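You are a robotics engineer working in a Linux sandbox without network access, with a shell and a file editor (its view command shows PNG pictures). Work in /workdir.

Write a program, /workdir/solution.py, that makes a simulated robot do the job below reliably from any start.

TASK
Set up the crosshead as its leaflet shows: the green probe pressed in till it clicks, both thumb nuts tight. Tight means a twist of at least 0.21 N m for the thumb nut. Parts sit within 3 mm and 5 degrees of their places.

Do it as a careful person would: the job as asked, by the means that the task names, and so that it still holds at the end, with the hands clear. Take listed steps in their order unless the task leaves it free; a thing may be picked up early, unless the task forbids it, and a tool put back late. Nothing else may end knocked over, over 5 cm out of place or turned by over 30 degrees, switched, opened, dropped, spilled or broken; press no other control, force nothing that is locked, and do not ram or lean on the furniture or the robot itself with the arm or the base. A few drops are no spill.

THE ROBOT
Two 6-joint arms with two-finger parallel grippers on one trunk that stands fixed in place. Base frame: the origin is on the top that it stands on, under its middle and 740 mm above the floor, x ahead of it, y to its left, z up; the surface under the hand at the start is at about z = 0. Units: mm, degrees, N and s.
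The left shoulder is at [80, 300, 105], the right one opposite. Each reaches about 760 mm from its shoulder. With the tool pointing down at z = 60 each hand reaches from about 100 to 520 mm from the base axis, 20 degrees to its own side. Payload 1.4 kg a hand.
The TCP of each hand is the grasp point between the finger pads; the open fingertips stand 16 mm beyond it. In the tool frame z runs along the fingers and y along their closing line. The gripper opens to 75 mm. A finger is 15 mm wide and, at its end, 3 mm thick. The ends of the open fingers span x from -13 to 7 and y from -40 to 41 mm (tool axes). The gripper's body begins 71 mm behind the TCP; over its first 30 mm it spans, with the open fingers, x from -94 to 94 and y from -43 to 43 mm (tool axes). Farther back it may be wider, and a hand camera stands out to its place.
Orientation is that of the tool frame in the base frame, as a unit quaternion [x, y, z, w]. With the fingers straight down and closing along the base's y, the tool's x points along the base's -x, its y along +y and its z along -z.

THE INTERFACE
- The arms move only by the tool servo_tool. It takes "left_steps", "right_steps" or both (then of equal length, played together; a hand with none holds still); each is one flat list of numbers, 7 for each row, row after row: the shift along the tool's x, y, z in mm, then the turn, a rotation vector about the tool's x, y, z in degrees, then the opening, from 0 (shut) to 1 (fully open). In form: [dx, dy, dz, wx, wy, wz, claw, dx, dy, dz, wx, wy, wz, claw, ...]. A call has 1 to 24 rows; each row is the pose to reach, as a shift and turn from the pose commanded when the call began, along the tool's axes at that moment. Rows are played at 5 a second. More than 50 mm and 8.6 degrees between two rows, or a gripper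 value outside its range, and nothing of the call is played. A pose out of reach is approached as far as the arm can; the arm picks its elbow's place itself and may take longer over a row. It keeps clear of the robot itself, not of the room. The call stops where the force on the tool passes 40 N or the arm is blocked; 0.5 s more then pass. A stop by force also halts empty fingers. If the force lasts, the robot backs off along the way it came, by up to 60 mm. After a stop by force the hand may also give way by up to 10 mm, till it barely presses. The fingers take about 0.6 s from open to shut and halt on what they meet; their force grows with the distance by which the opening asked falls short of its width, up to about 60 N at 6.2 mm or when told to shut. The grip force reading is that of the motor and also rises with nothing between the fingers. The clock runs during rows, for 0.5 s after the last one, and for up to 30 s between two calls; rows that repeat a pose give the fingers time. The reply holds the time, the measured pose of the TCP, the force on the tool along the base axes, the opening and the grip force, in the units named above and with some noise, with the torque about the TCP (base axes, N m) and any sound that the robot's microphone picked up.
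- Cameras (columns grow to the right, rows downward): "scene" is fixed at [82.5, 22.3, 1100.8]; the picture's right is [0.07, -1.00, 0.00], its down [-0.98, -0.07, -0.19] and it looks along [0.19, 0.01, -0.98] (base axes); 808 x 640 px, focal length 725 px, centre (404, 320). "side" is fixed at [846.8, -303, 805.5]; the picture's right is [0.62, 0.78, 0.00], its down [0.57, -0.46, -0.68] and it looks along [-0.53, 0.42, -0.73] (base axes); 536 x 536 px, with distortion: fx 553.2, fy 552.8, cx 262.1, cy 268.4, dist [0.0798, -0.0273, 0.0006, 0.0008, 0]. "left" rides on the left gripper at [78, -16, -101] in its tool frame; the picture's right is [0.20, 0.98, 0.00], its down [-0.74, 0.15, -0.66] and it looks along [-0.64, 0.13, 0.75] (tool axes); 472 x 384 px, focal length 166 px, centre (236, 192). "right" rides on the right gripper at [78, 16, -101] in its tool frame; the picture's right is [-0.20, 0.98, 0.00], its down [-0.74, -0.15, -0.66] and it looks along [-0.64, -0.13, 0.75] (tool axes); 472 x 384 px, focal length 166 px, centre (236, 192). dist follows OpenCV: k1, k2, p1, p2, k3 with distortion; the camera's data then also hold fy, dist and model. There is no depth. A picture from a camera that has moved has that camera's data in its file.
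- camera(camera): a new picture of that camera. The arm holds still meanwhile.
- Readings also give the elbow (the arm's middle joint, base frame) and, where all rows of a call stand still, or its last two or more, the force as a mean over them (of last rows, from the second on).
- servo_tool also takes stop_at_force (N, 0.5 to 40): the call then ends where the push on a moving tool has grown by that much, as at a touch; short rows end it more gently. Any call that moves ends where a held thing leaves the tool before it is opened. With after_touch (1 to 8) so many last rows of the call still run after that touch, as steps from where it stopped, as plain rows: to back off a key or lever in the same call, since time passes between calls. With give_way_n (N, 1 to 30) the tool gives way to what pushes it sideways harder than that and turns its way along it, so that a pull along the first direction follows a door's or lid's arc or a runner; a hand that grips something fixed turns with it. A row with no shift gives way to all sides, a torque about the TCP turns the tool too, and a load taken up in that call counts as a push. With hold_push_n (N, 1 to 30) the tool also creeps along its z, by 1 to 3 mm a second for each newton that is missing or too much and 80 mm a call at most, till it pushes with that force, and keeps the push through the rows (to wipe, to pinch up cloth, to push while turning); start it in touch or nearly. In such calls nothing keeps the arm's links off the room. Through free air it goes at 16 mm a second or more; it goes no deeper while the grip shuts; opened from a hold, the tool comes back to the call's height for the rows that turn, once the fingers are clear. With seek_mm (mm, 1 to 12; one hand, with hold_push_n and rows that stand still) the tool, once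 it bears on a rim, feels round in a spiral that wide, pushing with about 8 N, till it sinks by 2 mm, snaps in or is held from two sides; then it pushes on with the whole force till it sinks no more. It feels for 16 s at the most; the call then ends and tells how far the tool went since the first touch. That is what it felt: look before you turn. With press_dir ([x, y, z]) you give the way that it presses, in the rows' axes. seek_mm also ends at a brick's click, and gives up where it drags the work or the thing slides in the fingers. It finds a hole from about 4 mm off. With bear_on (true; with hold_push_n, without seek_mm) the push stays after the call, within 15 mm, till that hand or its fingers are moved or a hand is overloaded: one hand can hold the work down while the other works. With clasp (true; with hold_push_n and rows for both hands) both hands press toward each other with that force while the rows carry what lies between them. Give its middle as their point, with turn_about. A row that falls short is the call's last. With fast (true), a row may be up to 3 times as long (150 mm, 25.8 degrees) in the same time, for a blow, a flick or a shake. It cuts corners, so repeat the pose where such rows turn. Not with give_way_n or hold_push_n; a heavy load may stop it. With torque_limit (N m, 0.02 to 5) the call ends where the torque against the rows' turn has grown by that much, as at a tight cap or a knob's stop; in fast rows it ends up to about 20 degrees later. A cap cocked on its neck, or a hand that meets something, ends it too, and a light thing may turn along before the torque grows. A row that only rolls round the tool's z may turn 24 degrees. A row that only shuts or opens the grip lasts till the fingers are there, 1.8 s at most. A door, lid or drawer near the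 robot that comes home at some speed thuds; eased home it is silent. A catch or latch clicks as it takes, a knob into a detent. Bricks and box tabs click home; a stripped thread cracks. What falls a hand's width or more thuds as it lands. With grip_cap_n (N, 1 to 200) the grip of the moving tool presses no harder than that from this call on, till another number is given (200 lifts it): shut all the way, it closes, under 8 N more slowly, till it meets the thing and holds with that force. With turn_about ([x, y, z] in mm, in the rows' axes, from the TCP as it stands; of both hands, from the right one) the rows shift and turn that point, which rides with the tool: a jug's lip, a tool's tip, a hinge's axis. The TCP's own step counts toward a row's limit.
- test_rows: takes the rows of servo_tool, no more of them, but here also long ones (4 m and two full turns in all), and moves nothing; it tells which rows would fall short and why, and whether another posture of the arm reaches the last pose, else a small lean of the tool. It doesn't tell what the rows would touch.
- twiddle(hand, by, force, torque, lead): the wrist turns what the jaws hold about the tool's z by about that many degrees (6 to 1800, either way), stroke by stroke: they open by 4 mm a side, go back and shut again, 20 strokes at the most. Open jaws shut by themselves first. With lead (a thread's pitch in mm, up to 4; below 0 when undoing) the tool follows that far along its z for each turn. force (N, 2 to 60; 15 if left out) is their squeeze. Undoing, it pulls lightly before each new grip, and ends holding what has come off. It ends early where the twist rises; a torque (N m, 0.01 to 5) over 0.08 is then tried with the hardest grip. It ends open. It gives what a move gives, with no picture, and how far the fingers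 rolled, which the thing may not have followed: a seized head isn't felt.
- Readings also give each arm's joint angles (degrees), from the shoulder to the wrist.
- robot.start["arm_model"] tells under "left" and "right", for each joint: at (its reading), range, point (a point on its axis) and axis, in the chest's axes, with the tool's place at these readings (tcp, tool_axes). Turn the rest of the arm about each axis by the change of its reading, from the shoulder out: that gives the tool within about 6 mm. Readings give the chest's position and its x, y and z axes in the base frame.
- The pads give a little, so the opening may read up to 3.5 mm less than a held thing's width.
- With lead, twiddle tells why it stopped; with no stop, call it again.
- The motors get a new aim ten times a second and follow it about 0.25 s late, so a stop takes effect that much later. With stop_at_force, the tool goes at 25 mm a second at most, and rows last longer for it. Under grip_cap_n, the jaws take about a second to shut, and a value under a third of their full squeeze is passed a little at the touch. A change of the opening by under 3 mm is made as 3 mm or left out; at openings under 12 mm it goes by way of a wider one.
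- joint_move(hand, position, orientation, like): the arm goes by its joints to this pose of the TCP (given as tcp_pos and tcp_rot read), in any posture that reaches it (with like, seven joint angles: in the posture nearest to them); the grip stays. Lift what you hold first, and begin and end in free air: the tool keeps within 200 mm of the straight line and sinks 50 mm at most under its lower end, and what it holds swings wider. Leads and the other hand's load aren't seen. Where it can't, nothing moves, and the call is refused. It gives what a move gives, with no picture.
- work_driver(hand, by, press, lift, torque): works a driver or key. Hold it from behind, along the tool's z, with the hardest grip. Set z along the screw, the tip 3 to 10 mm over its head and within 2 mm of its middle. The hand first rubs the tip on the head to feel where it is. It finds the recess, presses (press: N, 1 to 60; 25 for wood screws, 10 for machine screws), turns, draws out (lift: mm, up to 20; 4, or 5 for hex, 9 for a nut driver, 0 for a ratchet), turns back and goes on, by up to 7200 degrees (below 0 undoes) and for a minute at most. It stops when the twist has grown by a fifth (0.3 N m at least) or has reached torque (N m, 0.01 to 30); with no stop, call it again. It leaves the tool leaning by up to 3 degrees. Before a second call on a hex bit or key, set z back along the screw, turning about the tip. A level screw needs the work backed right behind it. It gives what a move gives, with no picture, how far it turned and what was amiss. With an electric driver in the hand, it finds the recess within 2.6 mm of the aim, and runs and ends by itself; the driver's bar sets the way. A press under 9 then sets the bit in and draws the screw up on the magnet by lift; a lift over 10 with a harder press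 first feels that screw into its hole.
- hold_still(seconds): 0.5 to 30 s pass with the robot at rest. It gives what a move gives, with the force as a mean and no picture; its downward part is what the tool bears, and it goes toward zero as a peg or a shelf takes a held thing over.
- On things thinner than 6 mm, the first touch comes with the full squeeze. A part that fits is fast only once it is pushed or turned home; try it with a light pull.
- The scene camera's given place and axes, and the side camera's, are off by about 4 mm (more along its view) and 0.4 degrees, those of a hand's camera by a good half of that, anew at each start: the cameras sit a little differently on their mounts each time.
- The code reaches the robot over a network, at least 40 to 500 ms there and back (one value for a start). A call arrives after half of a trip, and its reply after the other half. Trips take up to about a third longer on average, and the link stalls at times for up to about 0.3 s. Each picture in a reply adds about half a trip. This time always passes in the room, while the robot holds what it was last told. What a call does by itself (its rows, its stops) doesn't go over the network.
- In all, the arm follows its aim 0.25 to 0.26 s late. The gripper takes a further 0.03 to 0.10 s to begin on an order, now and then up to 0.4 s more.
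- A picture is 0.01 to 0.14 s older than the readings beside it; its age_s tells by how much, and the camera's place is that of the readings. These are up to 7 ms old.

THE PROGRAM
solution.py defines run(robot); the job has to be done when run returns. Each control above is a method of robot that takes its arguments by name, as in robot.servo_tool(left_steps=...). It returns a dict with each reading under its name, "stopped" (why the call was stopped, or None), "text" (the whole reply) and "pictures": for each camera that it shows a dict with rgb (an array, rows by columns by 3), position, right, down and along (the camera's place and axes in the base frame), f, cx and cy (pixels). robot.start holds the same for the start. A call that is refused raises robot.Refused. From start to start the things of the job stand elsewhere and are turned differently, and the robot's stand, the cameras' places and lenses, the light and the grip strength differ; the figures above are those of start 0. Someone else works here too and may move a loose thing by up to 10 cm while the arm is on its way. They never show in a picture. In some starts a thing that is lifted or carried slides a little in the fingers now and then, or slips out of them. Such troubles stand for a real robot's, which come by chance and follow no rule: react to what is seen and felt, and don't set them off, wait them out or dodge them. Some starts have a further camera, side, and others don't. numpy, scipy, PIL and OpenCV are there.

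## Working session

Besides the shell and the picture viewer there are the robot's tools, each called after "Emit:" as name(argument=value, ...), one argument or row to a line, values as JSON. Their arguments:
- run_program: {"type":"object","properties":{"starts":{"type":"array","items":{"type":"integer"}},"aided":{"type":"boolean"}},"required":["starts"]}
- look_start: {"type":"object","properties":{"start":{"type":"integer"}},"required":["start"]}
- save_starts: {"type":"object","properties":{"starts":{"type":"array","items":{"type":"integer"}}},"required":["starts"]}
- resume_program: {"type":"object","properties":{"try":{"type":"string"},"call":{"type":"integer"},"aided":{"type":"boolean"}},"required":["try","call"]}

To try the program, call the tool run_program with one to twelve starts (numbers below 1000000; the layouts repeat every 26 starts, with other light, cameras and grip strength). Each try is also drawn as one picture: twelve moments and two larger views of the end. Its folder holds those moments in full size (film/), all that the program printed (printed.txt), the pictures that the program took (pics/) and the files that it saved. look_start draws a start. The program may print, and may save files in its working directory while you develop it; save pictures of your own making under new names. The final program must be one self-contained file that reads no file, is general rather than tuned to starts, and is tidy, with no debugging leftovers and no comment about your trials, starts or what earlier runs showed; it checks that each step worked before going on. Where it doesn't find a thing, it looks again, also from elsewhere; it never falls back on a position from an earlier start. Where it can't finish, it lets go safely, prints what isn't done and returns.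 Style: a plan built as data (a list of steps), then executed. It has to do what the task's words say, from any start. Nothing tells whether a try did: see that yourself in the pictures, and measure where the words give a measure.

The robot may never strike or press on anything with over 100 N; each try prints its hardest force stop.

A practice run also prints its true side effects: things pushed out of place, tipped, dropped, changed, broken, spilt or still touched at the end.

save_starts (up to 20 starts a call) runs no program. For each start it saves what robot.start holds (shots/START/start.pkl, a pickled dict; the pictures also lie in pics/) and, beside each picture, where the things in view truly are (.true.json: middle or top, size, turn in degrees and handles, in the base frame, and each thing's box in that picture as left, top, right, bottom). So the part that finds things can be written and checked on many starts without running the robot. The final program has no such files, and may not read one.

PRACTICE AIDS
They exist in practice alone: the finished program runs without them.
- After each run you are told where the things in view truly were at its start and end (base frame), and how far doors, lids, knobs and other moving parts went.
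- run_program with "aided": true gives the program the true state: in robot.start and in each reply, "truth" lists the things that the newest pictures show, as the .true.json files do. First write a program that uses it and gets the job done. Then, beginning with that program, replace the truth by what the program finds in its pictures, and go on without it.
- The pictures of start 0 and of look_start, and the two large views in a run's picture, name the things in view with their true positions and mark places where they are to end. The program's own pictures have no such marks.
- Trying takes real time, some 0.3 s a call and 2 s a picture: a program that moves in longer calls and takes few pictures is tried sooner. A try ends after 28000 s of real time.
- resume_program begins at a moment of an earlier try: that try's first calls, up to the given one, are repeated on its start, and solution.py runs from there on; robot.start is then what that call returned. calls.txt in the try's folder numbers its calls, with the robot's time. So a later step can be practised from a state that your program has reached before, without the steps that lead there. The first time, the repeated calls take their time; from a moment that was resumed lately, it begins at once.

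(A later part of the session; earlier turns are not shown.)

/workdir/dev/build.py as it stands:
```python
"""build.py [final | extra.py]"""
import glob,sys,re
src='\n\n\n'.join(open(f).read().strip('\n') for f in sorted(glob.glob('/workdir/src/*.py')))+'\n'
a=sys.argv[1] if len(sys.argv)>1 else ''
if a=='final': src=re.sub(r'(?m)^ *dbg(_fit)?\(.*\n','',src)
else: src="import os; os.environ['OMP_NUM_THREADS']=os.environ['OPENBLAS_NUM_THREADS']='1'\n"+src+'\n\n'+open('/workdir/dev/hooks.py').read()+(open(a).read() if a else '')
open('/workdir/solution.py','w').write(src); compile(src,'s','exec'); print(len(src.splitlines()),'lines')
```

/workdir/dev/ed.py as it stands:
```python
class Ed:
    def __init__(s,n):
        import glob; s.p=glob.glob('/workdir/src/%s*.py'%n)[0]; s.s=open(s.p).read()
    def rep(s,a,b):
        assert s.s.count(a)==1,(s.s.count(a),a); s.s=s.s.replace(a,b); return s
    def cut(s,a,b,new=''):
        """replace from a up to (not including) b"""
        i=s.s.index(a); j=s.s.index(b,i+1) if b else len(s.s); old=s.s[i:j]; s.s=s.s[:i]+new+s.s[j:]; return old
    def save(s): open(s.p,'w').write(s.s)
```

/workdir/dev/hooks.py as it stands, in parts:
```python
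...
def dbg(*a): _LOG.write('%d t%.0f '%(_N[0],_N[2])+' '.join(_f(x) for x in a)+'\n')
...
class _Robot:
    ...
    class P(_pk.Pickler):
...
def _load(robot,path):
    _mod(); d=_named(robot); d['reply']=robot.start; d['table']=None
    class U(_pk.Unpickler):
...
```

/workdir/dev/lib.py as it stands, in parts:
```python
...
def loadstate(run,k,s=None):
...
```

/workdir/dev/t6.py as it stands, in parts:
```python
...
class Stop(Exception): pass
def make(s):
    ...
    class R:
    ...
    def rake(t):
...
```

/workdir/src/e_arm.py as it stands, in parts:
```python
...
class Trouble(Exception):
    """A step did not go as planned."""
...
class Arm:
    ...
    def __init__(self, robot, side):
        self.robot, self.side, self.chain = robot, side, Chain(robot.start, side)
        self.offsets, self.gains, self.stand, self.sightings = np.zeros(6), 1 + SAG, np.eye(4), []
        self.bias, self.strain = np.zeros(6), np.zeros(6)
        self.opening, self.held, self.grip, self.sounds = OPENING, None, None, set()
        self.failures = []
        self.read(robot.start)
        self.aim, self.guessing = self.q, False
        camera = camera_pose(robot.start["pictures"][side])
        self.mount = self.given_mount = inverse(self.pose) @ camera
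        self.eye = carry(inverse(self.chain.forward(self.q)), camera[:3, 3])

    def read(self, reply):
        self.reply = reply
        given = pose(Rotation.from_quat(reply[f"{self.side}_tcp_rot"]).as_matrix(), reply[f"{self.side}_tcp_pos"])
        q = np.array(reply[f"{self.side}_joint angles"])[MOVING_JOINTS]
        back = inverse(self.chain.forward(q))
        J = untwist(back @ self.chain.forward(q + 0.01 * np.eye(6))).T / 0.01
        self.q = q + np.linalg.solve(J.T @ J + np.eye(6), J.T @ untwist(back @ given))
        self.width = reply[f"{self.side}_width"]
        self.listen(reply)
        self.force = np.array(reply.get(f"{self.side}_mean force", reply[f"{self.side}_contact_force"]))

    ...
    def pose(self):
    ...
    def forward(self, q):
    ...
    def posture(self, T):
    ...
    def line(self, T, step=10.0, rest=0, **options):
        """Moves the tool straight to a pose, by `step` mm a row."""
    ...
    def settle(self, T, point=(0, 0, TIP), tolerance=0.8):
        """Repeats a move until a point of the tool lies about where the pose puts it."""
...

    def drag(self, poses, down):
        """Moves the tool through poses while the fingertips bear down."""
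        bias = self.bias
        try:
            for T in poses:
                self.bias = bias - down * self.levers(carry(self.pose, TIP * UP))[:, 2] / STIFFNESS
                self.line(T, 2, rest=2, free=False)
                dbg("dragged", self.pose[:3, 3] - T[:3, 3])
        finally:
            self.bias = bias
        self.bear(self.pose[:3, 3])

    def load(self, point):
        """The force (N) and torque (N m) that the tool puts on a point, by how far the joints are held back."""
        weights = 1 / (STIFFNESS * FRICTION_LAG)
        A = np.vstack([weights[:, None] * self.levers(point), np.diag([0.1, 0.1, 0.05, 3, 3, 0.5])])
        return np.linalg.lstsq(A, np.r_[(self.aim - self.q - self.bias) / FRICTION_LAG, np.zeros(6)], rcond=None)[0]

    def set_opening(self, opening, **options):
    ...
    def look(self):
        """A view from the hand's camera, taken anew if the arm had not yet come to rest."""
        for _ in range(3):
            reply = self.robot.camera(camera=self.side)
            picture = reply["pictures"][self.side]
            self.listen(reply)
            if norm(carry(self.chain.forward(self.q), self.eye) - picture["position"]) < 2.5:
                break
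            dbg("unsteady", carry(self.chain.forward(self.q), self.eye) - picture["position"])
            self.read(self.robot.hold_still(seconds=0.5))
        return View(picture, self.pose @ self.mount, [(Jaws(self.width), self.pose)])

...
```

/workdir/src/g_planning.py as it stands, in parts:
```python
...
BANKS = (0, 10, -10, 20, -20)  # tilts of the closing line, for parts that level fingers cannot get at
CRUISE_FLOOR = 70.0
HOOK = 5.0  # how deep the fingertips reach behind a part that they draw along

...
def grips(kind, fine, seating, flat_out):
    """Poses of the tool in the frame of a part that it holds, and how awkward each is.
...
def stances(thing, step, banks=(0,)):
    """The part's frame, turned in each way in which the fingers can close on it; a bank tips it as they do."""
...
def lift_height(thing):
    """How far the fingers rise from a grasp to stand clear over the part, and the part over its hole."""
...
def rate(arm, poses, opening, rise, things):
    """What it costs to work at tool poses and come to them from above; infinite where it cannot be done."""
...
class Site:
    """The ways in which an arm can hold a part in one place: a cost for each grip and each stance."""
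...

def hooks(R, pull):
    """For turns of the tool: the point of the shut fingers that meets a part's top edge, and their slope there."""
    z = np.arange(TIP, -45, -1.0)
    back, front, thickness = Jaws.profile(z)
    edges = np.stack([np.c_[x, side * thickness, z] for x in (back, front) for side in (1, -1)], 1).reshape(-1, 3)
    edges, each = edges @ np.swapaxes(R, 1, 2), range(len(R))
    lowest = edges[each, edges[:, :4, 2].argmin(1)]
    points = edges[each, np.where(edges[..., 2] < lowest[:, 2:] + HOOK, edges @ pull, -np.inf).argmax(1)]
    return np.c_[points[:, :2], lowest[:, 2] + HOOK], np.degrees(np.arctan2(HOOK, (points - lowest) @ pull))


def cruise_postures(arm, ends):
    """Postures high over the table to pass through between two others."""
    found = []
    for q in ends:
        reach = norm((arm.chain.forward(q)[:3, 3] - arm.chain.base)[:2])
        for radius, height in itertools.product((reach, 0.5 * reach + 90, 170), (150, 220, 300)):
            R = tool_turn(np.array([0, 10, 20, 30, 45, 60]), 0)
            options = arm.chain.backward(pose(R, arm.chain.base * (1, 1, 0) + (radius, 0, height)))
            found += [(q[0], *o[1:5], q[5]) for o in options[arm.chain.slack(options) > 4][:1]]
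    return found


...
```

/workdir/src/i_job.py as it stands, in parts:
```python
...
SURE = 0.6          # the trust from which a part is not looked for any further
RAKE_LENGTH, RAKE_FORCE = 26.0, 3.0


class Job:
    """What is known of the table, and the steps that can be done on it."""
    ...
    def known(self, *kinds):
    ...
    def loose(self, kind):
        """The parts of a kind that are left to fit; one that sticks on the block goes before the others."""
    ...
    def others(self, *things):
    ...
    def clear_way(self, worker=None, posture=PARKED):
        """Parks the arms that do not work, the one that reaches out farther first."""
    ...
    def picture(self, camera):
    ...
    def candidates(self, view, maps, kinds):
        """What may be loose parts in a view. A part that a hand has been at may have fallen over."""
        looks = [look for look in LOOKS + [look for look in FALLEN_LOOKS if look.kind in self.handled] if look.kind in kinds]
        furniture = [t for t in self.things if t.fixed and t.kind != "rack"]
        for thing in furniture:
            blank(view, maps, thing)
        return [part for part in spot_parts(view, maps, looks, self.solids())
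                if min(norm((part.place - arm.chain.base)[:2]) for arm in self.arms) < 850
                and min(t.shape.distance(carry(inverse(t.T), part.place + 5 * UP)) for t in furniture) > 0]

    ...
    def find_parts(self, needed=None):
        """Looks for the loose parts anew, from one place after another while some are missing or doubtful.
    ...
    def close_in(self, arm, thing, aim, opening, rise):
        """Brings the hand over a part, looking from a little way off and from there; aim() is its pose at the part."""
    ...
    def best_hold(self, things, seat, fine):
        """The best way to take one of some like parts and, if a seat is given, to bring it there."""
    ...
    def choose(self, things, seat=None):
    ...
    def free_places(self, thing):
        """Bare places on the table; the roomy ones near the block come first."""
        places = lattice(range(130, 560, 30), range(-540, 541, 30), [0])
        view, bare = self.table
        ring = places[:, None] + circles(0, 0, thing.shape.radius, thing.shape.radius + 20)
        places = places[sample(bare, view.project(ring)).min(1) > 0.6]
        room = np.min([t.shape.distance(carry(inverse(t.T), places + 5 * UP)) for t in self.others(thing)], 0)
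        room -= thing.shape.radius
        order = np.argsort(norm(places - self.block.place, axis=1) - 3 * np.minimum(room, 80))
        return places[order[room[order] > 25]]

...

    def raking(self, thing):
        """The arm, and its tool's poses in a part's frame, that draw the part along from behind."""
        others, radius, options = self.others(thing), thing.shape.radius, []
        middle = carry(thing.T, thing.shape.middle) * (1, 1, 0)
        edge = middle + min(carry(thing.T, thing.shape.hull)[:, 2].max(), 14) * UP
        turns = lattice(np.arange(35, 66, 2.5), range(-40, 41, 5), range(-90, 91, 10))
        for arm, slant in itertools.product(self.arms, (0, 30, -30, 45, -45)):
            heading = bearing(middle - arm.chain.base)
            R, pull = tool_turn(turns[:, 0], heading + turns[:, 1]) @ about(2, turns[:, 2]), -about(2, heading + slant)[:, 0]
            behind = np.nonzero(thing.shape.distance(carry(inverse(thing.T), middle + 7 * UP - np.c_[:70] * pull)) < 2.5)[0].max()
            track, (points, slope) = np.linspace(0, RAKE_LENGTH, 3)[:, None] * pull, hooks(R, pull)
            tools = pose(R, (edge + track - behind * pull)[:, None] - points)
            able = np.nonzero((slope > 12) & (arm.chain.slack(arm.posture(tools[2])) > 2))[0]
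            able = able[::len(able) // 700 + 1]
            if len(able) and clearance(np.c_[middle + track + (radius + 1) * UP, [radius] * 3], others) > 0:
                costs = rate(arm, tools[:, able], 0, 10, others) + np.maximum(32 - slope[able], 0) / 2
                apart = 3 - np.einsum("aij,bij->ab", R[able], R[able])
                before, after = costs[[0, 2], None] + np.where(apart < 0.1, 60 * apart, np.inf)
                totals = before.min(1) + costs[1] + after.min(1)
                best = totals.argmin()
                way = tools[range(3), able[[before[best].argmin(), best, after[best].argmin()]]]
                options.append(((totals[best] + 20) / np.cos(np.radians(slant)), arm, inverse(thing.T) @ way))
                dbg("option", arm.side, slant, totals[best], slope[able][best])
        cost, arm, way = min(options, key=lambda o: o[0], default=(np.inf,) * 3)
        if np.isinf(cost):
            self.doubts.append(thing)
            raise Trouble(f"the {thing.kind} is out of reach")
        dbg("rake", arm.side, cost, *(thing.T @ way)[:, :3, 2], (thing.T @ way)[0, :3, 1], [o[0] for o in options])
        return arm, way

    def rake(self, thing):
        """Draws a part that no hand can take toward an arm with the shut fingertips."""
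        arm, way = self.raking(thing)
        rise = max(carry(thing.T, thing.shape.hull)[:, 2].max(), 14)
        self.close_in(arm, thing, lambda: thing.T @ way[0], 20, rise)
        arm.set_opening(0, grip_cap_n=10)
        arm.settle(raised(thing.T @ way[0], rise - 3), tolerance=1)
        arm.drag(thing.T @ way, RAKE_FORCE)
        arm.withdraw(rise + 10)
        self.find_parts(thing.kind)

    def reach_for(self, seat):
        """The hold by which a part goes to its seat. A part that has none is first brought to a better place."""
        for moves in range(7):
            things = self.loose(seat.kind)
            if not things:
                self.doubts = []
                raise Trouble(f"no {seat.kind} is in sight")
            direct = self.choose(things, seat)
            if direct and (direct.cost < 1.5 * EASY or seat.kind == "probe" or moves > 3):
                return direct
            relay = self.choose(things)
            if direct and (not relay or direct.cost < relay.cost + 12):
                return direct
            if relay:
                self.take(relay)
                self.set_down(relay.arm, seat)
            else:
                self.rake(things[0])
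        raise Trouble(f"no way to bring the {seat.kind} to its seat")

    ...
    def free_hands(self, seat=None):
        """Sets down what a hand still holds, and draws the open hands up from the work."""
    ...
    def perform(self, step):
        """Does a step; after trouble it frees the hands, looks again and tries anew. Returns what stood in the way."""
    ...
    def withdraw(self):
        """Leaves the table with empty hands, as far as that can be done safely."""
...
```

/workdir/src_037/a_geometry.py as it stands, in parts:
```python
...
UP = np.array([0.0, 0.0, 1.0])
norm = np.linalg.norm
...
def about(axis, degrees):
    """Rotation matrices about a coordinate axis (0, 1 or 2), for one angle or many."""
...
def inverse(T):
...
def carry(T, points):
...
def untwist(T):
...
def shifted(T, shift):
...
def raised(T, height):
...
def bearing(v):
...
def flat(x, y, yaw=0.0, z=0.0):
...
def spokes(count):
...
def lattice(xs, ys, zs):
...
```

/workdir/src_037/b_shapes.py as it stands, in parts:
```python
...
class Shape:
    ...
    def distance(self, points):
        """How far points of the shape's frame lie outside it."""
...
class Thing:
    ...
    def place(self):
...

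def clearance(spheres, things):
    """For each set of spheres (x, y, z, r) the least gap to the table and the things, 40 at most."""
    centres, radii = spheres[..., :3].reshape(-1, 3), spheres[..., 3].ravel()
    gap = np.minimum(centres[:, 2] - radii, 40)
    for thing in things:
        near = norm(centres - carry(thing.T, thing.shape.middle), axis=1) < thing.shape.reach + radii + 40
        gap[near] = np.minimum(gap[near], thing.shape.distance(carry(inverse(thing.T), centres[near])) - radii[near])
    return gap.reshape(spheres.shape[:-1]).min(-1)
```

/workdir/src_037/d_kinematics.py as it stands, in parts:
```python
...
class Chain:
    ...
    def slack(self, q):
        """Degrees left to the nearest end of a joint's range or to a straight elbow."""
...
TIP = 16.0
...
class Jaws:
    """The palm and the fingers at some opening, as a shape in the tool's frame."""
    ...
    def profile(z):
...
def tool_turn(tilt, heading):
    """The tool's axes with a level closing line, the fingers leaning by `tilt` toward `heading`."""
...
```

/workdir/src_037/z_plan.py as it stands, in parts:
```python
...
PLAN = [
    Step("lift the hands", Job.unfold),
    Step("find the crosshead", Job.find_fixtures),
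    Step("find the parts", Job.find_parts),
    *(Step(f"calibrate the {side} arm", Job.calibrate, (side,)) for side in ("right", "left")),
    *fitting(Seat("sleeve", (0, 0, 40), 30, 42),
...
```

Emit:
resume_program(
  try="037_start110",
  call=519,
  aided=true,
)

```text
start 110: the program ran to its end; ended at 866 s after 53 calls; force stops 0; side effects: none; picture: runs/040_start110/film.png
truly, at the start (base frame, mm): flow sleeve middle [278.0, -59.0, 20.0], turned 22.0 degrees; brass guider middle [164.0, -105.0, 22.0], turned -130.0 degrees; melt ring middle [413.0, -1.0, 8.0], turned 141.0 degrees; die carrier middle [379.0, 172.0, 11.0], turned 48.0 degrees; nosed die middle [346.0, 58.0, 13.0], turned 62.0 degrees; clamp plate middle [259.0, -361.0, 5.0], turned 22.0 degrees; thrust collar middle [386.0, -341.0, 5.0], turned -93.0 degrees; thrust collar middle [497.0, -43.0, 5.0], turned -73.0 degrees; cartridge heater middle [462.0, -250.0, 29.0], turned -135.0 degrees; cartridge heater middle [487.0, -122.0, 29.0], turned -105.0 degrees; cartridge heater middle [660.0, -359.0, 29.0], turned -143.0 degrees; cartridge heater middle [386.0, -406.0, 29.0], turned 83.0 degrees; thumb nut middle [759.0, -179.0, 7.0], turned -142.0 degrees; thumb nut middle [719.0, -416.0, 7.0], turned 29.0 degrees; heat probe middle [548.0, -166.0, 45.0], turned -45.0 degrees; tooling clipboard middle [244.0, 392.0, 6.0], turned -38.0 degrees
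truly, at the end (base frame, mm): flow sleeve middle [353.0, -177.0, 60.0], turned -73.0 degrees; melt ring middle [353.0, -177.0, 88.0], turned 75.0 degrees; die carrier middle [352.0, -177.0, 101.0], turned 12.0 degrees; nosed die middle [352.0, -177.0, 117.0], turned -1.0 degrees; clamp plate middle [353.0, -176.0, 126.0], turned -45.0 degrees; thrust collar middle [383.0, -207.0, 136.0], turned -68.0 degrees; cartridge heater middle [410.0, -177.0, 61.0], turned -120.0 degrees; cartridge heater middle [297.0, -177.0, 61.0], turned -50.0 degrees; cartridge heater middle [354.0, -233.0, 61.0], turned -89.0 degrees; cartridge heater middle [354.0, -120.0, 61.0], turned 168.0 degrees; thumb nut middle [747.0, -163.0, 7.0], turned -151.0 degrees; thumb nut middle [324.0, -147.0, 148.0], turned 112.0 degrees; heat probe middle [324.0, -206.0, 69.0], turned -11.0 degrees; copper paste tin middle [923.0, -202.0, 30.0], turned -7.0 degrees; die polish tin middle [979.0, -301.0, 18.0], turned 3.0 degrees; crosshead leaflet middle [631.0, 45.0, 133.0], turned -47.0 degrees
)(_Robot(robot))
         ~~~~~~~~~~~~~~~~~~~~~~~~~~~~^^^^^^^^^^^^^^^
  File "solution.py", line 2174, in devrun
    job.rake(nut)
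    ~~~~~~~~^^^^^
  File "solution.py", line 1861, in rake
    arm, way = self.raking(thing)
               ~~~~~~~~~~~^^^^^^^
  File "solution.py", line 1855, in raking
    raise Trouble(f"the {thing.kind} is out of reach")
<run_path>.Trouble: the nut is out of reach
```

```bash
cd /workdir; grep -E "unsteady| rake |option.* [0-9.]+ [0-9.]+$|dragged|NOW|sighted nut|TROUBLE|Error|Trouble" $(ls -d runs/04*_start110 | tail -1)/log.txt | grep -v inf | cut -c1-140 | sed -n 1,50p
```

```text
520 t0 option right -30 53.23 14.83
520 t0 option right -45 49.13 14.42
522 t790 sighted nut [ 759.59 -181.7    -2.52] [ 757.84 -184.3    -0.03] 0.90
524 t793 unsteady [0.65 2.21 2.29]
526 t794 unsteady [ 1.   -3.9  -1.33]
534 t804 dragged [-4.3  -1.12 -7.1 ]
535 t806 dragged [ -1.76  -7.06 -11.65]
536 t810 dragged [ -3.09  -7.81 -11.37]
539 t812 NOW 2.00 [([758.0, -175.0, 7.0], 0)]
539 t812 option right -30 51.05 14.58
539 t812 option right -45 50.89 14.50
542 t817 unsteady [ 2.92 -1.07  4.53]
544 t819 sighted nut [ 757.39 -175.33   -0.6 ] [ 756.71 -176.05   -0.  ] 0.98
546 t822 sighted nut [ 759.35 -176.78   -0.08] [ 759.27 -176.98    0.  ] 0.95
552 t832 dragged [-3.91 -2.74 -8.93]
553 t834 dragged [-0.71 -7.88 -7.14]
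554 t837 dragged [  0.71 -12.78 -10.71]
557 t840 NOW 3.50 [([757.0, -170.0, 7.0], 0)]
557 t840 option right -45 56.21 14.50
560 t844 unsteady [ 2.2  -1.13  1.22]
562 t846 sighted nut [ 757.83 -168.17   -1.43] [ 756.76 -169.96   -0.02] 0.90
564 t850 sighted nut [ 758.21 -171.4     0.61] [ 758.34 -169.78    0.01] 0.92
568 t857 dragged [-2.27 -0.1  -4.28]
569 t860 dragged [ 0.73 -2.58 -2.16]
570 t862 dragged [ 1.63 -3.52  0.46]
573 t865 NOW 1.00 [([747.0, -163.0, 7.0], 0)]
    raise Trouble(f"the {thing.kind} is out of reach")
<run_path>.Trouble: the nut is out of reach
```

```bash
cd /workdir/dev; grep -E "hold nut|TRUTH thumb nut \[ ?[67]" ../runs/037_start110/log.txt | cut -c1-90 | tail -12; cat > /tmp/t2.py <<'E'
import sys; sys.path.insert(0,'/workdir/dev')
import t6, lib
from t6 import *
for s,side in ((6,1),(19,1)):
  job=make(s); thing=max(job.known('nut'),key=lambda t:t.place[0]); others=[t for t in job.things if t.fixed]; P=thing.place.copy()
  holds,awk=grips('nut',True,False,False); print(s,P)
  for dx in range(0,-91,-15):
    row=''
    for dy in range(75,-121,-15):
      thing.T=flat(P[0]+dx,P[1]+dy); c=min((awk+Site(a,stances(thing,10,BANKS),holds,46,lift_height(thing),others).costs.min(1)).min() for a in job.arms)
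      row+=' %3s'%('.' if np.isinf(c) else int(c))
    print('%4d'%dx,row)
E
python /tmp/t2.py
```

```text
585 t953 TRUTH thumb nut [ 753. -175.    7.] 0
618 t1044 TRUTH thumb nut [ 745. -178.    7.] 0
635 t1091 TRUTH thumb nut [ 736. -180.    7.] 0
651 t1137 TRUTH thumb nut [ 727. -182.    7.] 0
667 t1184 TRUTH thumb nut [ 720. -185.    7.] 0
685 t1233 TRUTH thumb nut [ 706. -189.    7.] 0
702 t1281 TRUTH thumb nut [ 691. -193.    7.] 0
719 t1330 TRUTH thumb nut [ 687. -194.    7.] 0
736 t1379 TRUTH thumb nut [ 678. -195.    7.] 0
736 t1379 hold nut right 17.21 tilt 40 [3.08 0.   9.04] 40 bank -0.17
747 t1402 TRUTH thumb nut [ 671. -192.   15.] 6
761 t1419 hold nut right 3.77 tilt 20 [0.19 0.   7.38] -40 15 bank 0.00
6 [ 759. -179.    0.]
   0    .   .   .   .   .   .   .   .   .   .   .   .   .   .
 -15    .   .   .   .   .   .   .   .   .   .   .   .   .   .
 -30    .   .   .  21  20  20  20   .   .   .   .   .   .   .
 -45   19  18  18  13  18  13  19   .   .   .   .   .   .   .
 -60   12  11  12  12  12  18   .  19   .   .   .   .   .   .
 -75    9  10   9  11   9   .  17   .   .   .   .   .   .   .
 -90    6   7   6   7  15  15  19   .   .   .   .   .   .   .
19 [682.  22.   0.]
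   0    6   8   9  10  17  18   .   .  18  14  10   9   8   6
 -15    5   5   6   7   9  10  14  13  10   8   7   6   5   5
 -30    5   5   6   6   7   8   8   8   7   7   6   5   5   5
 -45    5   5   5   6   6   7   9   8   7   6   5   5   5   5
 -60    5   5   5   5   6   7   8   8   7   5   5   5   5   4
 -75    4   4   5   6   6   6   9   6   6   6   5   4   4   4
 -90    4   4   4   5   6   6   6   6   6   5   5   4   4   4
```

```bash
cd /workdir/dev; cat fake.py | head -30; cat > /tmp/t2.py <<'E'
import sys; sys.path.insert(0,'/workdir/dev')
import t6, lib
from t6 import *
for run,k in (('037_start110',21),('037_start123',21),('032_start19',21)):
  try: job=loadstate(run,k,6)
  except Exception as e: print(run,repr(e)); continue
  thing=max(job.loose('nut'),key=lambda t:t.place[0]); others=job.others(thing); P=thing.place.copy()
  holds,awk=grips('nut',True,False,False); print(run,P,[(t.kind,t.place.round(),round(bearing(t.T[:,0]))) for t in others if t.kind in('rack','leaflet') or not t.fixed])
  for dx in range(0,-91,-15):
    row=''
    for dy in range(60,-121,-15):
      thing.T=flat(P[0]+dx,P[1]+dy); c=min((awk+Site(a,stances(thing,10,BANKS),holds,46,lift_height(thing),others).costs.min(1)).min() for a in job.arms)
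      row+=' %3s'%('.' if np.isinf(c) else int(c))
    print('%4d'%dx,row)
E
python /tmp/t2.py
```

```text
from lib import *
from calstudy import NAME
from t19 import alltruth
def world(s):
    """things from truth (leaflet from picture)"""
    S=start(s); tr=truth(s)
    pr=[t for t in tr if t['name']=='heat probe']
    pr=pr[0]; yaw=pr['yaw']+90; B=flat(*pr['centre'][:2],yaw)@flat(-145,130)
    things=[Thing('block',BLOCK,B,True),Thing('rack',RACK,B@flat(145,-218),True),Thing('post',POST,np.eye(4)),Thing('base',ARM_BASE,flat(60,300)),Thing('base',ARM_BASE,flat(60,-300))]
    for t in alltruth(s):
        k=NAME.get(t['name'])
        if k: things.append(Thing(k,SHAPES[k],flat(*t['centre'][:2],t['yaw'],22 if k=='probe' else 0)))
        if k=='heater' and t['tilt']>45:
            P=S['pictures']['scene']; v=View(P,camera_pose(P)); things[-1].T=spot(v,colour_maps(v),LOOKS[-1],1)[0][1]; print('lying',t['centre'],things[-1].T[:3,2:].T)
    fn=f'/workdir/tmp/leaf{s}.pkl'
    lf=[t for t in alltruth(s) if 'leaflet' in t['name']]
    if lf: pickle.dump(flat(*lf[0]['centre'][:2],lf[0]['yaw']+90)@flat(-96.5,0)@LEANING,open(fn,'wb'))
    if not os.path.exists(fn):
        P=S['pictures']['scene']; v=View(P,camera_pose(P)); c=[T for sc,T in spot(v,colour_maps(v),LEAFLET_LOOK,30) if abs((bearing(T[:,0])-yaw+180)%360-180)<5]
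        pickle.dump(c[0] if c else B@flat(275,0)@LEANING,open(fn,'wb'))
    things.append(Thing('leaflet',LEAFLET,pickle.load(open(fn,'rb'))))
    class R: start=S
    return things,[Arm(R,h) for h in('left','right')]
037_start110 [ 756.61 -181.37    0.  ] [('rack', array([ 606., -234.,    0.]), 44), ('leaflet', array([560., -19.,   0.]), 42)]
   0    .   .   .   .   .   .   .   .   .   .   .   .   .
 -15    .   .   .   .   .   .   .   .   .   .   .   .   .
 -30    .   .   .   .   .   .  22   .   .   .   .   .   .
 -45    .   .   .   .   .  19   .  22   .   .   .   .   .
 -60    .   .   .   .   .   .  19   .   .   .   .   .   .
 -75    .   .   .   .   .  18  19   .   .   .   .   .   .
 -90    .   .   .  13  15  18   .   .   .   .   .   .   .
037_start123 [671.76  16.94  -0.  ] [('rack', array([459.,  -0.,   0.]), 176), ('leaflet', array([553., 276.,   0.]), -3)]
   0    .   .   .   .  22  18  13   9   8   6   6   5   5
 -15    .   .   .   .  17  11   8   6   6   5   5   5   5
 -30    .   .   .   .  17   8   6   5   5   5   5   4   4
 -45    .   .   .  18  11   6   5   5   5   5   5   4   4
 -60    .   .   .   9   6   5   5   5   5   5   4   4   4
 -75    .   .  19   6   6   6   5   5   5   5   4   4   4
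 -90    .   .  16   6   6   6   6   5   5   4   4   3   3Traceback (most recent call last):
  File "/tmp/t2.py", line 7, in <module>
    thing=max(job.loose('nut'),key=lambda t:t.place[0]); others=job.others(thing); P=thing.place.copy()
ValueError: max() iterable argument is empty
```

```bash
cd /workdir/dev; cat > /tmp/e.py <<'E'
from ed import Ed
e=Ed('b_')
e.rep('''def clearance(spheres, things):''','''def distance(points, things):
    return np.min([thing.shape.distance(carry(inverse(thing.T), points)) for thing in things], 0)


def clearance(spheres, things):''')
e.save()
e=Ed('e_')
e.cut('    def drag(self','    def load(self')
e.save()
e=Ed('g_')
e.rep('HOOK = 5.0  # how deep the fingertips reach behind a part that they draw along','RAKE_LENGTH = 34.0')
e.cut('def hooks(','def cruise_postures(','''def hooks(R, pull, depth):
    """For turns of the tool: where the shut fingers, so deep behind a part, meet its top edge, and their slope there."""
    z = np.arange(TIP, -45, -1.0)
    back, front, thickness = Jaws.profile(z)
    edges = np.stack([np.c_[x, side * thickness, z] for x in (back, front) for side in (1, -1)], 1).reshape(-1, 3)
    edges, each = edges @ np.swapaxes(R, 1, 2), range(len(R))
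    lowest = edges[each, edges[:, :4, 2].argmin(1)]
    points = edges[each, np.where(edges[..., 2] < lowest[:, 2:] + depth, edges @ pull, -np.inf).argmax(1)]
    return np.c_[points[:, :2], lowest[:, 2] + depth], np.degrees(np.arctan2(depth, (points - lowest) @ pull))


def rake_stroke(arm, thing, slant, depth, things):
    """The cost and the tool's poses of a stroke that draws a part toward an arm, or so many degrees off that way."""
    middle = carry(thing.T, thing.shape.middle) * (1, 1, 0)
    heading, top = bearing(middle - arm.chain.base), min(carry(thing.T, thing.shape.hull)[:, 2].max(), 14)
    pull = -about(2, heading + slant)[:, 0]
    track = middle + np.linspace(0, RAKE_LENGTH, 3)[:, None] * pull
    room = np.minimum(distance(track + 7 * UP, things) - thing.shape.radius, 60)
    gain = np.cos(np.radians(slant)) + 0.7 * (room[2] - room[0]) / RAKE_LENGTH
    if gain < 0.1 or room.min() < min(room[0], 0):
        return np.inf, None
    turns = lattice(np.arange(35, 66, 2.5), heading + np.arange(-40, 41, 5), range(-90, 91, 10))
    R = tool_turn(turns[:, 0], turns[:, 1]) @ about(2, turns[:, 2])
    points, slope = hooks(R, pull, depth)
    behind = np.nonzero(distance(middle + 7 * UP - np.c_[:70] * pull, [thing]) < 1.5)[0].max()
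    tools = pose(R, (track - behind * pull + top * UP)[:, None] - points)
    able = np.nonzero((slope > 8) & (arm.chain.slack(arm.posture(tools[2])) > 2))[0]
    if not len(able):
        return np.inf, None
    able = able[::len(able) // 700 + 1]
    costs = rate(arm, tools[:, able], 0, 10, things) + np.maximum(35 - slope[able], 0) / 2
    apart = 3 - np.einsum("aij,bij->ab", R[able], R[able])
    before, after = costs[[0, 2], None] + np.where(apart < 0.1, 60 * apart, np.inf)
    totals = before.min(1) + costs[1] + after.min(1)
    best = totals.argmin()
    dbg("option", arm.side, slant, depth, totals[best], gain, slope[able][best])
    return (totals[best] + 100 / depth) / gain, tools[range(3), able[[before[best].argmin(), best, after[best].argmin()]]]


''')
e.save()
e=Ed('i_')
e.cut('    def raking(self','    def reach_for(','''    def rake(self, thing):
        """Draws a part that no hand can take toward an arm, with the shut fingertips behind it."""
        options = []
        for depth in (5, 2.5, 1):
            for arm, slant in itertools.product(self.arms, (0, 25, -25, 50, -50)):
                options.append((*rake_stroke(arm, thing, slant, depth, self.others(thing)), arm))
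            cost, way, arm = min(options, key=lambda o: o[0])
            if cost < 90:
                break
        if np.isinf(cost):
            self.doubts.append(thing)
            raise Trouble(f"the {thing.kind} is out of reach")
        dbg("rake", arm.side, cost, way[:, :3, 3], way[0, :3, 2], way[0, :3, 1])
        way, rise = inverse(thing.T) @ way, max(carry(thing.T, thing.shape.hull)[:, 2].max(), 14)
        self.close_in(arm, thing, lambda: thing.T @ way[0], 20, rise)
        arm.set_opening(0, grip_cap_n=10)
        arm.settle(raised(thing.T @ way[0], rise - 4), tolerance=1)
        for T in thing.T @ way:
            arm.line(raised(T, -4), 2, rest=1, free=False)
            dbg("dragged", arm.pose[:3, 3] - T[:3, 3])
        arm.withdraw(rise + 10)
        self.find_parts(thing.kind)

''')
e.rep("RAKE_LENGTH, RAKE_FORCE = 26.0, 3.0\n","")
e.rep('''        room = np.min([t.shape.distance(carry(inverse(t.T), places + 5 * UP)) for t in self.others(thing)], 0)
        room -= thing.shape.radius
''','''        room = distance(places + 5 * UP, self.others(thing)) - thing.shape.radius
''')
e.rep('''min(t.shape.distance(carry(inverse(t.T), part.place + 5 * UP)) for t in furniture) > 0]''','''distance(part.place + 5 * UP, furniture) > 0]''')
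e.save()
E
PYTHONPATH=. python /tmp/e.py; cat > /tmp/t.py <<'E'
import sys; sys.path.insert(0,'/workdir/dev')
import t6, lib
from t6 import *
def show(*a):
    if a[0] in('option',) and np.isfinite(a[4]): print('  ',*[np.round(x,1) if isinstance(x,(float,np.ndarray)) else x for x in a][:9])
    if a[0]=='rake': print('rake',a[1],a[2],a[3][2]-a[3][0],a[4],a[5])
lib.dbg=show
def stop(*a): raise Stop(a)
for run in ('037_start110','037_start123'):
    job=loadstate(run,21,6); job.close_in=stop
    t=max(job.loose('nut'),key=lambda t:t.place[0]); t0=time.time()
    try: job.rake(t)
    except (Trouble,Stop) as e: print(type(e))
    print(time.time()-t0)
E
python /tmp/t.py; cat > e6.py <<'E'
def devrun(robot):
    job=_load(robot,'/workdir/runs/037_start110/state_21.pkl'); job.handled=set()
    for a in job.arms: a.eye=np.array([78.87,17.57*(1 if a.side=='right' else -1),-100.27])
    nut=job.loose('nut')[0]
    def after(s,k):
        a=s.arms[1]; t=[t for t in robot.camera(camera='right')['truth'] if 'nut' in t['name'] and t['centre'][0]>500]
        dbg('NOW',[(x['centre'],x['tilt']) for x in t])
        if t: nut.T=flat(t[0]['centre'][0]-3,t[0]['centre'][1])
    Job.find_parts=after
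    for k in range(7):
        if job.choose([nut]): dbg('NOW graspable'); break
        job.rake(nut)
E
cd ..; python dev/build.py dev/e6.py
```

```text
   option right -25 5 59.2 0.2 16.5
   option right 0 2.5 46.9 0.5 17.4
   option right 25 2.5 45.9 0.7 21.9
   option right -25 2.5 42.6 0.2 19.1
   option right 50 2.5 34.7 0.7 26.1
   option right 0 1 37.0 0.5 27.1
   option right 25 1 32.4 0.7 29.4
   option right -25 1 27.3 0.2 32.0
   option right 50 1 22.3 0.7 40.5
rake right 100.01423392680286 [-20.7  -28.22   2.52] [ 0.87  0.15 -0.46] [0.37 0.41 0.83]
<class 't6.Stop'>
8.256870746612549
   option right 0 5 24.5 1.4 31.2
   option right 25 5 28.2 1.4 33.3
   option right -25 5 15.9 1.0 33.8
   option right 50 5 12.1 1.1 34.2
   option right -50 5 8.1 0.4 36.3
rake right 28.925634479870123 [ -7.42 -33.18   0.  ] [ 0.73  0.23 -0.64] [0.38 0.64 0.66]
<class 't6.Stop'>
6.990598917007446
2174 lines
```

Emit:
resume_program(
  try="037_start110",
  call=519,
  aided=true,
)

```text
start 110: the program ran to its end; ended at 980 s after 102 calls; force stops 0; side effects: none; picture: runs/041_start110/film.png
truly, at the start (base frame, mm): flow sleeve middle [278.0, -59.0, 20.0], turned 22.0 degrees; brass guider middle [164.0, -105.0, 22.0], turned -130.0 degrees; melt ring middle [413.0, -1.0, 8.0], turned 141.0 degrees; die carrier middle [379.0, 172.0, 11.0], turned 48.0 degrees; nosed die middle [346.0, 58.0, 13.0], turned 62.0 degrees; clamp plate middle [259.0, -361.0, 5.0], turned 22.0 degrees; thrust collar middle [386.0, -341.0, 5.0], turned -93.0 degrees; thrust collar middle [497.0, -43.0, 5.0], turned -73.0 degrees; cartridge heater middle [462.0, -250.0, 29.0], turned -135.0 degrees; cartridge heater middle [487.0, -122.0, 29.0], turned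 -105.0 degrees; cartridge heater middle [660.0, -359.0, 29.0], turned -143.0 degrees; cartridge heater middle [386.0, -406.0, 29.0], turned 83.0 degrees; thumb nut middle [759.0, -179.0, 7.0], turned -142.0 degrees; thumb nut middle [719.0, -416.0, 7.0], turned 29.0 degrees; heat probe middle [548.0, -166.0, 45.0], turned -45.0 degrees; tooling clipboard middle [244.0, 392.0, 6.0], turned -38.0 degrees
truly, at the end (base frame, mm): die carrier middle [352.0, -177.0, 101.0], turned 12.0 degrees; clamp plate middle [353.0, -176.0, 126.0], turned -45.0 degrees; cartridge heater middle [297.0, -177.0, 61.0], turned -50.0 degrees; cartridge heater middle [354.0, -233.0, 61.0], turned -89.0 degrees; cartridge heater middle [354.0, -120.0, 61.0], turned 168.0 degrees; thumb nut middle [737.0, -222.0, 7.0], turned -140.0 degrees; thumb nut middle [324.0, -147.0, 148.0], turned 112.0 degrees; heat probe middle [324.0, -206.0, 69.0], turned -11.0 degrees; copper paste tin middle [923.0, -202.0, 30.0], turned -7.0 degrees; die polish tin middle [979.0, -301.0, 18.0], turned 3.0 degrees; crosshead leaflet middle [631.0, 45.0, 133.0], turned -47.0 degrees
```

```bash
cd /workdir; grep -E "unsteady| rake |dragged|NOW|TROUBLE|Error|Trouble" $(ls -d runs/04*_start110 | tail -1)/log.txt | cut -c1-140 | sed -n 1,60p
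```

```text
520 t0 rake right 100.01 [[ 764.83 -172.28   23.36]
527 t807 dragged [ 0.54 -0.39 -3.44]
528 t810 dragged [ 5.25  3.54 -0.21]
529 t813 dragged [4.19 1.71 1.81]
531 t815 NOW [([753.0, -187.0, 7.0], 0)]
531 t815 rake right 79.67 [[ 755.21 -178.3    24.81]
534 t822 unsteady [2.99 0.96 4.54]
542 t835 dragged [-0.06 -0.17  0.09]
543 t838 dragged [1.44 4.47 0.84]
544 t841 dragged [2.73 2.92 0.19]
546 t842 NOW [([752.0, -188.0, 7.0], 0)]
546 t842 rake right 58.94 [[ 744.9  -167.64   22.31]
549 t848 unsteady [2.48 0.41 3.06]
553 t854 unsteady [ 2.23 -0.29  1.4 ]
559 t862 dragged [-0.05 -0.13 -1.17]
560 t865 dragged [2.36 2.65 2.67]
561 t868 dragged [2.28 2.38 1.3 ]
563 t870 NOW [([752.0, -189.0, 7.0], 0)]
563 t870 rake right 59.25 [[ 744.92 -168.63   22.31]
572 t886 dragged [-0.17  1.88 -0.33]
573 t889 dragged [ 0.05  6.08 -5.04]
574 t893 dragged [1.76 5.21 2.71]
576 t894 NOW [([753.0, -200.0, 7.0], 0)]
576 t894 rake right 53.63 [[ 745.69 -179.31   23.38]
579 t900 unsteady [4.38 1.11 7.56]
583 t905 unsteady [2.46 0.   2.71]
585 t906 unsteady [2.1  0.65 1.31]
587 t908 unsteady [2.1  0.65 1.31]
592 t916 dragged [0.43 0.64 1.71]
593 t919 dragged [ 0.89  4.58 -5.15]
594 t922 dragged [1.4  3.55 0.22]
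596 t924 NOW [([753.0, -217.0, 7.0], 0)]
596 t924 rake right 78.92 [[ 760.95 -201.77   21.12]
606 t944 dragged [ 0.86 -0.93 -3.22]
607 t947 dragged [3.59 2.5  1.21]
608 t950 dragged [4.4  2.57 4.08]
610 t952 NOW [([742.0, -222.0, 7.0], 0)]
610 t952 rake right 85.90 [[ 758.68 -220.16   23.42]
618 t972 dragged [ 0.3   2.11 -0.84]
619 t975 dragged [4.62 3.51 0.78]
620 t978 dragged [5.38 2.   4.15]
622 t980 NOW [([737.0, -222.0, 7.0], 0)]
```

```bash
cd /workdir/dev; cat > /tmp/e.py <<'E'
from ed import Ed
e=Ed('e_')
e.rep('''        self.eye = carry(inverse(self.chain.forward(self.q)), camera[:3, 3])
''','''        self.eye = carry(inverse(self.given), camera[:3, 3])
''')
e.rep('''        given = pose(Rotation''','''        self.given = pose(Rotation''')
e.rep('untwist(back @ given))','untwist(back @ self.given))')
e.rep('if norm(carry(self.chain.forward(self.q), self.eye) - picture["position"]) < 2.5:','if norm(carry(self.given, self.eye) - picture["position"]) < 2.5:')
e.rep('dbg("unsteady", carry(self.chain.forward(self.q), self.eye)','dbg("unsteady", carry(self.given, self.eye)')
e.save()
e=Ed('g_')
e.cut('def rake_stroke(','    R = tool_turn(turns[:, 0], turns','''def rake_stroke(arm, thing, pull, depth, things):
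    """The cost and the tool's poses of a stroke that draws a part along."""
    middle, top = carry(thing.T, thing.shape.middle) * (1, 1, 0), min(carry(thing.T, thing.shape.hull)[:, 2].max(), 14)
    track = middle + np.linspace(0, RAKE_LENGTH, 3)[:, None] * pull
    room = distance(track + 7 * UP, things)
    if room.min() < min(room[0], thing.shape.radius):
        return np.inf, None
    turns = lattice(np.arange(35, 66, 2.5), bearing(middle - arm.chain.base) + np.arange(-40, 41, 5), range(-90, 91, 10))
''')
e.rep('''    dbg("option", arm.side, slant, depth, totals[best], gain, slope[able][best])
    return (totals[best] + 100 / depth) / gain, tools''','''    dbg("option", arm.side, pull, depth, totals[best], slope[able][best])
    return totals[best] + 60 / depth, tools''')
e.save()
e=Ed('i_')
e.cut('    def rake(self','        if np.isinf(cost):\n            self.doubts.append','''    def way_out(self, thing):
        """The direction from a part that no hand can take to the nearest place where one could."""
        T, found = thing.T, []
        for reach, way in itertools.product((25, 50, 80), spokes(12)):
            if not found or found[0][0] == reach:
                thing.T = shifted(T, reach * way)
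                hold = distance(thing.place + 7 * UP, self.others(thing)) > 15 and self.best_hold([thing], None, fine=True)
                found += [(reach, hold.cost, bearing(way))] if hold else []
        thing.T = T
        return min(found)[2] if found else bearing(min((arm.chain.base - thing.place for arm in self.arms), key=norm))

    def rake(self, thing):
        """Draws a part toward a better place, with the shut fingertips behind it."""
        heading, options = self.way_out(thing), []
        for depth in (5, 2.5, 1):
            for arm, slant in itertools.product(self.arms, (0, 25, -25, 50, -50)):
                cost, way = rake_stroke(arm, thing, about(2, heading + slant)[:, 0], depth, self.others(thing))
                options.append((cost / np.cos(np.radians(slant)) ** 2, way, arm))
            cost, way, arm = min(options, key=lambda o: o[0])
            if cost < 70:
                break
''')
e.rep('dbg("rake", arm.side, cost, way[:, :3, 3], way[0, :3, 2], way[0, :3, 1])','dbg("rake", arm.side, cost, heading, bearing(way[2, :3, 3] - way[0, :3, 3]), way[0, :3, 2], way[0, :3, 1])')
e.rep('arm.line(raised(T, -4), 2, rest=1','arm.line(raised(T, -6), 2, rest=1')
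e.rep('for moves in range(7):','for moves in range(9):')
e.save()
E
PYTHONPATH=. python /tmp/e.py; cat > /tmp/t.py <<'E'
import sys; sys.path.insert(0,'/workdir/dev')
import t6, lib
from t6 import *
def show(*a):
    if a[0]=='rake': print(*a)
lib.dbg=show
def stop(*a): raise Stop(a)
for run,k,kind in (('037_start110',21,'nut'),('037_start123',21,'nut'),('037_start118',16,'plate')):
    job=loadstate(run,k,6); job.close_in=stop
    t=max(job.loose(kind),key=lambda t:t.place[0]); t0=time.time()
    try: job.rake(t)
    except (Trouble,Stop) as e: print(type(e))
    print(time.time()-t0)
E
python /tmp/t.py; sed -i 's/for a in job.arms: a.eye=/for a in job.arms: a.read(robot.start); a.eye=/; s/78.87,17.57/78,16/; s/-100.27/-101/; s/range(7)/range(10)/' e6.py; cd ..; python dev/build.py dev/e6.py
```

```text
rake right 70.87882712183594 -170.3355734819215 -173.4700798751578 [ 0.87  0.15 -0.46] [0.37 0.41 0.83]
<class 't6.Stop'>
19.405287504196167
rake right 25.31629192711736 -120.00000000000001 -95.0 [ 0.68  0.35 -0.64] [0.26 0.7  0.66]
<class 't6.Stop'>
16.49675750732422
rake left 18.90713381770661 90.0 114.99999999999997 [ 0.1  -0.7  -0.71] [ 0.96  0.26 -0.12]
<class 't6.Stop'>
7.505508899688721
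2183 lines
```

Emit:
resume_program(
  try="037_start110",
  call=519,
  aided=true,
)

```text
start 110: the program ran to its end; ended at 1039 s after 97 calls; force stops 0; side effects: none; picture: runs/042_start110/film.png
truly, at the start (base frame, mm): flow sleeve middle [278.0, -59.0, 20.0], turned 22.0 degrees; brass guider middle [164.0, -105.0, 22.0], turned -130.0 degrees; melt ring middle [413.0, -1.0, 8.0], turned 141.0 degrees; die carrier middle [379.0, 172.0, 11.0], turned 48.0 degrees; nosed die middle [346.0, 58.0, 13.0], turned 62.0 degrees; clamp plate middle [259.0, -361.0, 5.0], turned 22.0 degrees; thrust collar middle [386.0, -341.0, 5.0], turned -93.0 degrees; thrust collar middle [497.0, -43.0, 5.0], turned -73.0 degrees; cartridge heater middle [462.0, -250.0, 29.0], turned -135.0 degrees; cartridge heater middle [487.0, -122.0, 29.0], turned -105.0 degrees; cartridge heater middle [660.0, -359.0, 29.0], turned -143.0 degrees; cartridge heater middle [386.0, -406.0, 29.0], turned 83.0 degrees; thumb nut middle [759.0, -179.0, 7.0], turned -142.0 degrees; thumb nut middle [719.0, -416.0, 7.0], turned 29.0 degrees; heat probe middle [548.0, -166.0, 45.0], turned -45.0 degrees; tooling clipboard middle [244.0, 392.0, 6.0], turned -38.0 degrees
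truly, at the end (base frame, mm): die carrier middle [352.0, -177.0, 101.0], turned 12.0 degrees; clamp plate middle [353.0, -176.0, 126.0], turned -45.0 degrees; cartridge heater middle [297.0, -177.0, 61.0], turned -50.0 degrees; cartridge heater middle [354.0, -233.0, 61.0], turned -89.0 degrees; cartridge heater middle [354.0, -120.0, 61.0], turned 168.0 degrees; thumb nut middle [681.0, -192.0, 7.0], turned -157.0 degrees; thumb nut middle [324.0, -147.0, 148.0], turned 112.0 degrees; heat probe middle [324.0, -206.0, 69.0], turned -11.0 degrees; crosshead leaflet middle [631.0, 45.0, 133.0], turned -47.0 degrees; copper paste tin middle [923.0, -202.0, 30.0], turned -7.0 degrees; die polish tin middle [979.0, -301.0, 18.0], turned 3.0 degrees
```

```bash
cd /workdir; grep -E "unsteady| rake |NOW|TROUBLE|Error|Trouble|END" $(ls -d runs/04*_start110 | tail -1)/log.txt | cut -c1-140 | sed -n 1,60p
```

```text
520 t0 rake right 70.88 -170.34 -173.47 [ 0.87  0.15 -0.46] [0.37 0.41 0.83]
530 t822 NOW [([741.0, -181.0, 7.0], 0)]
530 t822 rake right 59.67 180.00 -158.91 [ 0.84  0.07 -0.54] [0.47 0.38 0.79]
533 t838 unsteady [ 3.83 -0.84  8.31]
546 t861 NOW [([732.0, -183.0, 7.0], 0)]
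546 t861 rake right 39.13 -150.00 -155.08 [ 0.79 -0.   -0.61] [0.57 0.34 0.75]
549 t875 unsteady [ 3.58 -0.33  7.89]
560 t896 NOW [([721.0, -187.0, 7.0], 0)]
560 t896 rake right 40.07 180.00 -157.10 [ 0.79 -0.   -0.61] [0.39 0.76 0.51]
565 t917 unsteady [ 1.75 -1.19  3.79]
574 t932 NOW [([705.0, -194.0, 7.0], 0)]
574 t932 rake right 27.20 -150.00 -149.29 [ 0.75 -0.14 -0.64] [0.55 0.68 0.49]
577 t947 unsteady [-0.32 -0.9  -2.7 ]
591 t970 NOW [([703.0, -195.0, 7.0], 0)]
591 t970 rake right 28.25 180.00 177.99 [ 0.69 -0.13 -0.71] [0.69 0.38 0.61]
605 t1005 NOW [([688.0, -195.0, 7.0], 0)]
605 t1005 rake right 25.08 150.00 150.40 [ 0.72 -0.27 -0.64] [0.53 0.8  0.26]
617 t1039 NOW [([681.0, -192.0, 7.0], 0)]
617 t1039 NOW graspable
617 t1039 END real 313
```

```bash
cd /workdir; cat > dev/e7.py <<'E'
def devrun(robot):
    job=_load(robot,'/workdir/runs/037_start112/state_6.pkl'); job.handled={'guider'}
    for a in job.arms:
        a.read(robot.start); a.eye=np.array([78,16*(1 if a.side=='right' else -1),-101.])
    a=job.arms[0]; a.aim=a.q+a.bias; a.guessing=True; a.opening=0
    job.free_hands(); job.find_parts('guider')
    for k in (6,7): dbg('RESULT',job.perform(PLAN[k]))
    job.clear_way()
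E
python dev/build.py dev/e7.py; sed -n 70,74p runs/037_start112/calls.txt | cut -c1-100
```

```text
2179 lines
70 120.2 s servo_tool
71 120.3 s camera
72 122.7 s servo_tool
73 123.7 s servo_tool
74 125.5 s servo_tool
```

Emit:
resume_program(
  try="037_start112",
  call=72,
  aided=true,
)

```text
start 112: the program ran to its end; ended at 306 s after 147 calls; force stops 0; side effects: none; picture: runs/043_start112/film.png
truly, at the start (base frame, mm): flow sleeve middle [248.0, 555.0, 20.0], turned -74.0 degrees; brass guider middle [210.0, 346.0, 22.0], turned 109.0 degrees; melt ring middle [292.0, 425.0, 8.0], turned -56.0 degrees; die carrier middle [429.0, 377.0, 11.0], turned -83.0 degrees; nosed die middle [511.0, 430.0, 13.0], turned -15.0 degrees; clamp plate middle [298.0, -120.0, 5.0], turned -110.0 degrees; thrust collar middle [357.0, 89.0, 5.0], turned 27.0 degrees; thrust collar middle [166.0, 280.0, 5.0], turned 177.0 degrees; cartridge heater middle [535.0, 190.0, 29.0], turned 136.0 degrees; cartridge heater middle [400.0, 105.0, 29.0], turned 62.0 degrees; cartridge heater middle [291.0, 100.0, 29.0], turned -96.0 degrees; cartridge heater middle [248.0, 60.0, 29.0], turned -34.0 degrees; thumb nut middle [310.0, 352.0, 7.0], turned -62.0 degrees; thumb nut middle [448.0, 156.0, 7.0], turned -103.0 degrees; heat probe middle [470.0, 95.0, 45.0], turned -90.0 degrees; crosshead leaflet middle [664.0, 197.0, 133.0], turned -89.0 degrees
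truly, at the end (base frame, mm): flow sleeve middle [325.0, 225.0, 60.0], turned 146.0 degrees; brass guider middle [325.0, 225.0, 90.0], turned 56.0 degrees; melt ring middle [325.0, 226.0, 88.0], turned -166.0 degrees; die carrier middle [429.0, 377.0, 11.0], turned -83.0 degrees; nosed die middle [511.0, 430.0, 13.0], turned -15.0 degrees; clamp plate middle [298.0, -120.0, 5.0], turned -110.0 degrees; thrust collar middle [357.0, 89.0, 5.0], turned 27.0 degrees; thrust collar middle [166.0, 280.0, 5.0], turned 177.0 degrees; cartridge heater middle [535.0, 190.0, 29.0], turned 136.0 degrees; cartridge heater middle [400.0, 105.0, 29.0], turned 62.0 degrees; cartridge heater middle [291.0, 100.0, 29.0], turned -96.0 degrees; cartridge heater middle [248.0, 60.0, 29.0], turned -34.0 degrees; thumb nut middle [310.0, 352.0, 7.0], turned -62.0 degrees; thumb nut middle [448.0, 156.0, 7.0], turned -103.0 degrees; heat probe middle [470.0, 95.0, 45.0], turned -90.0 degrees
```

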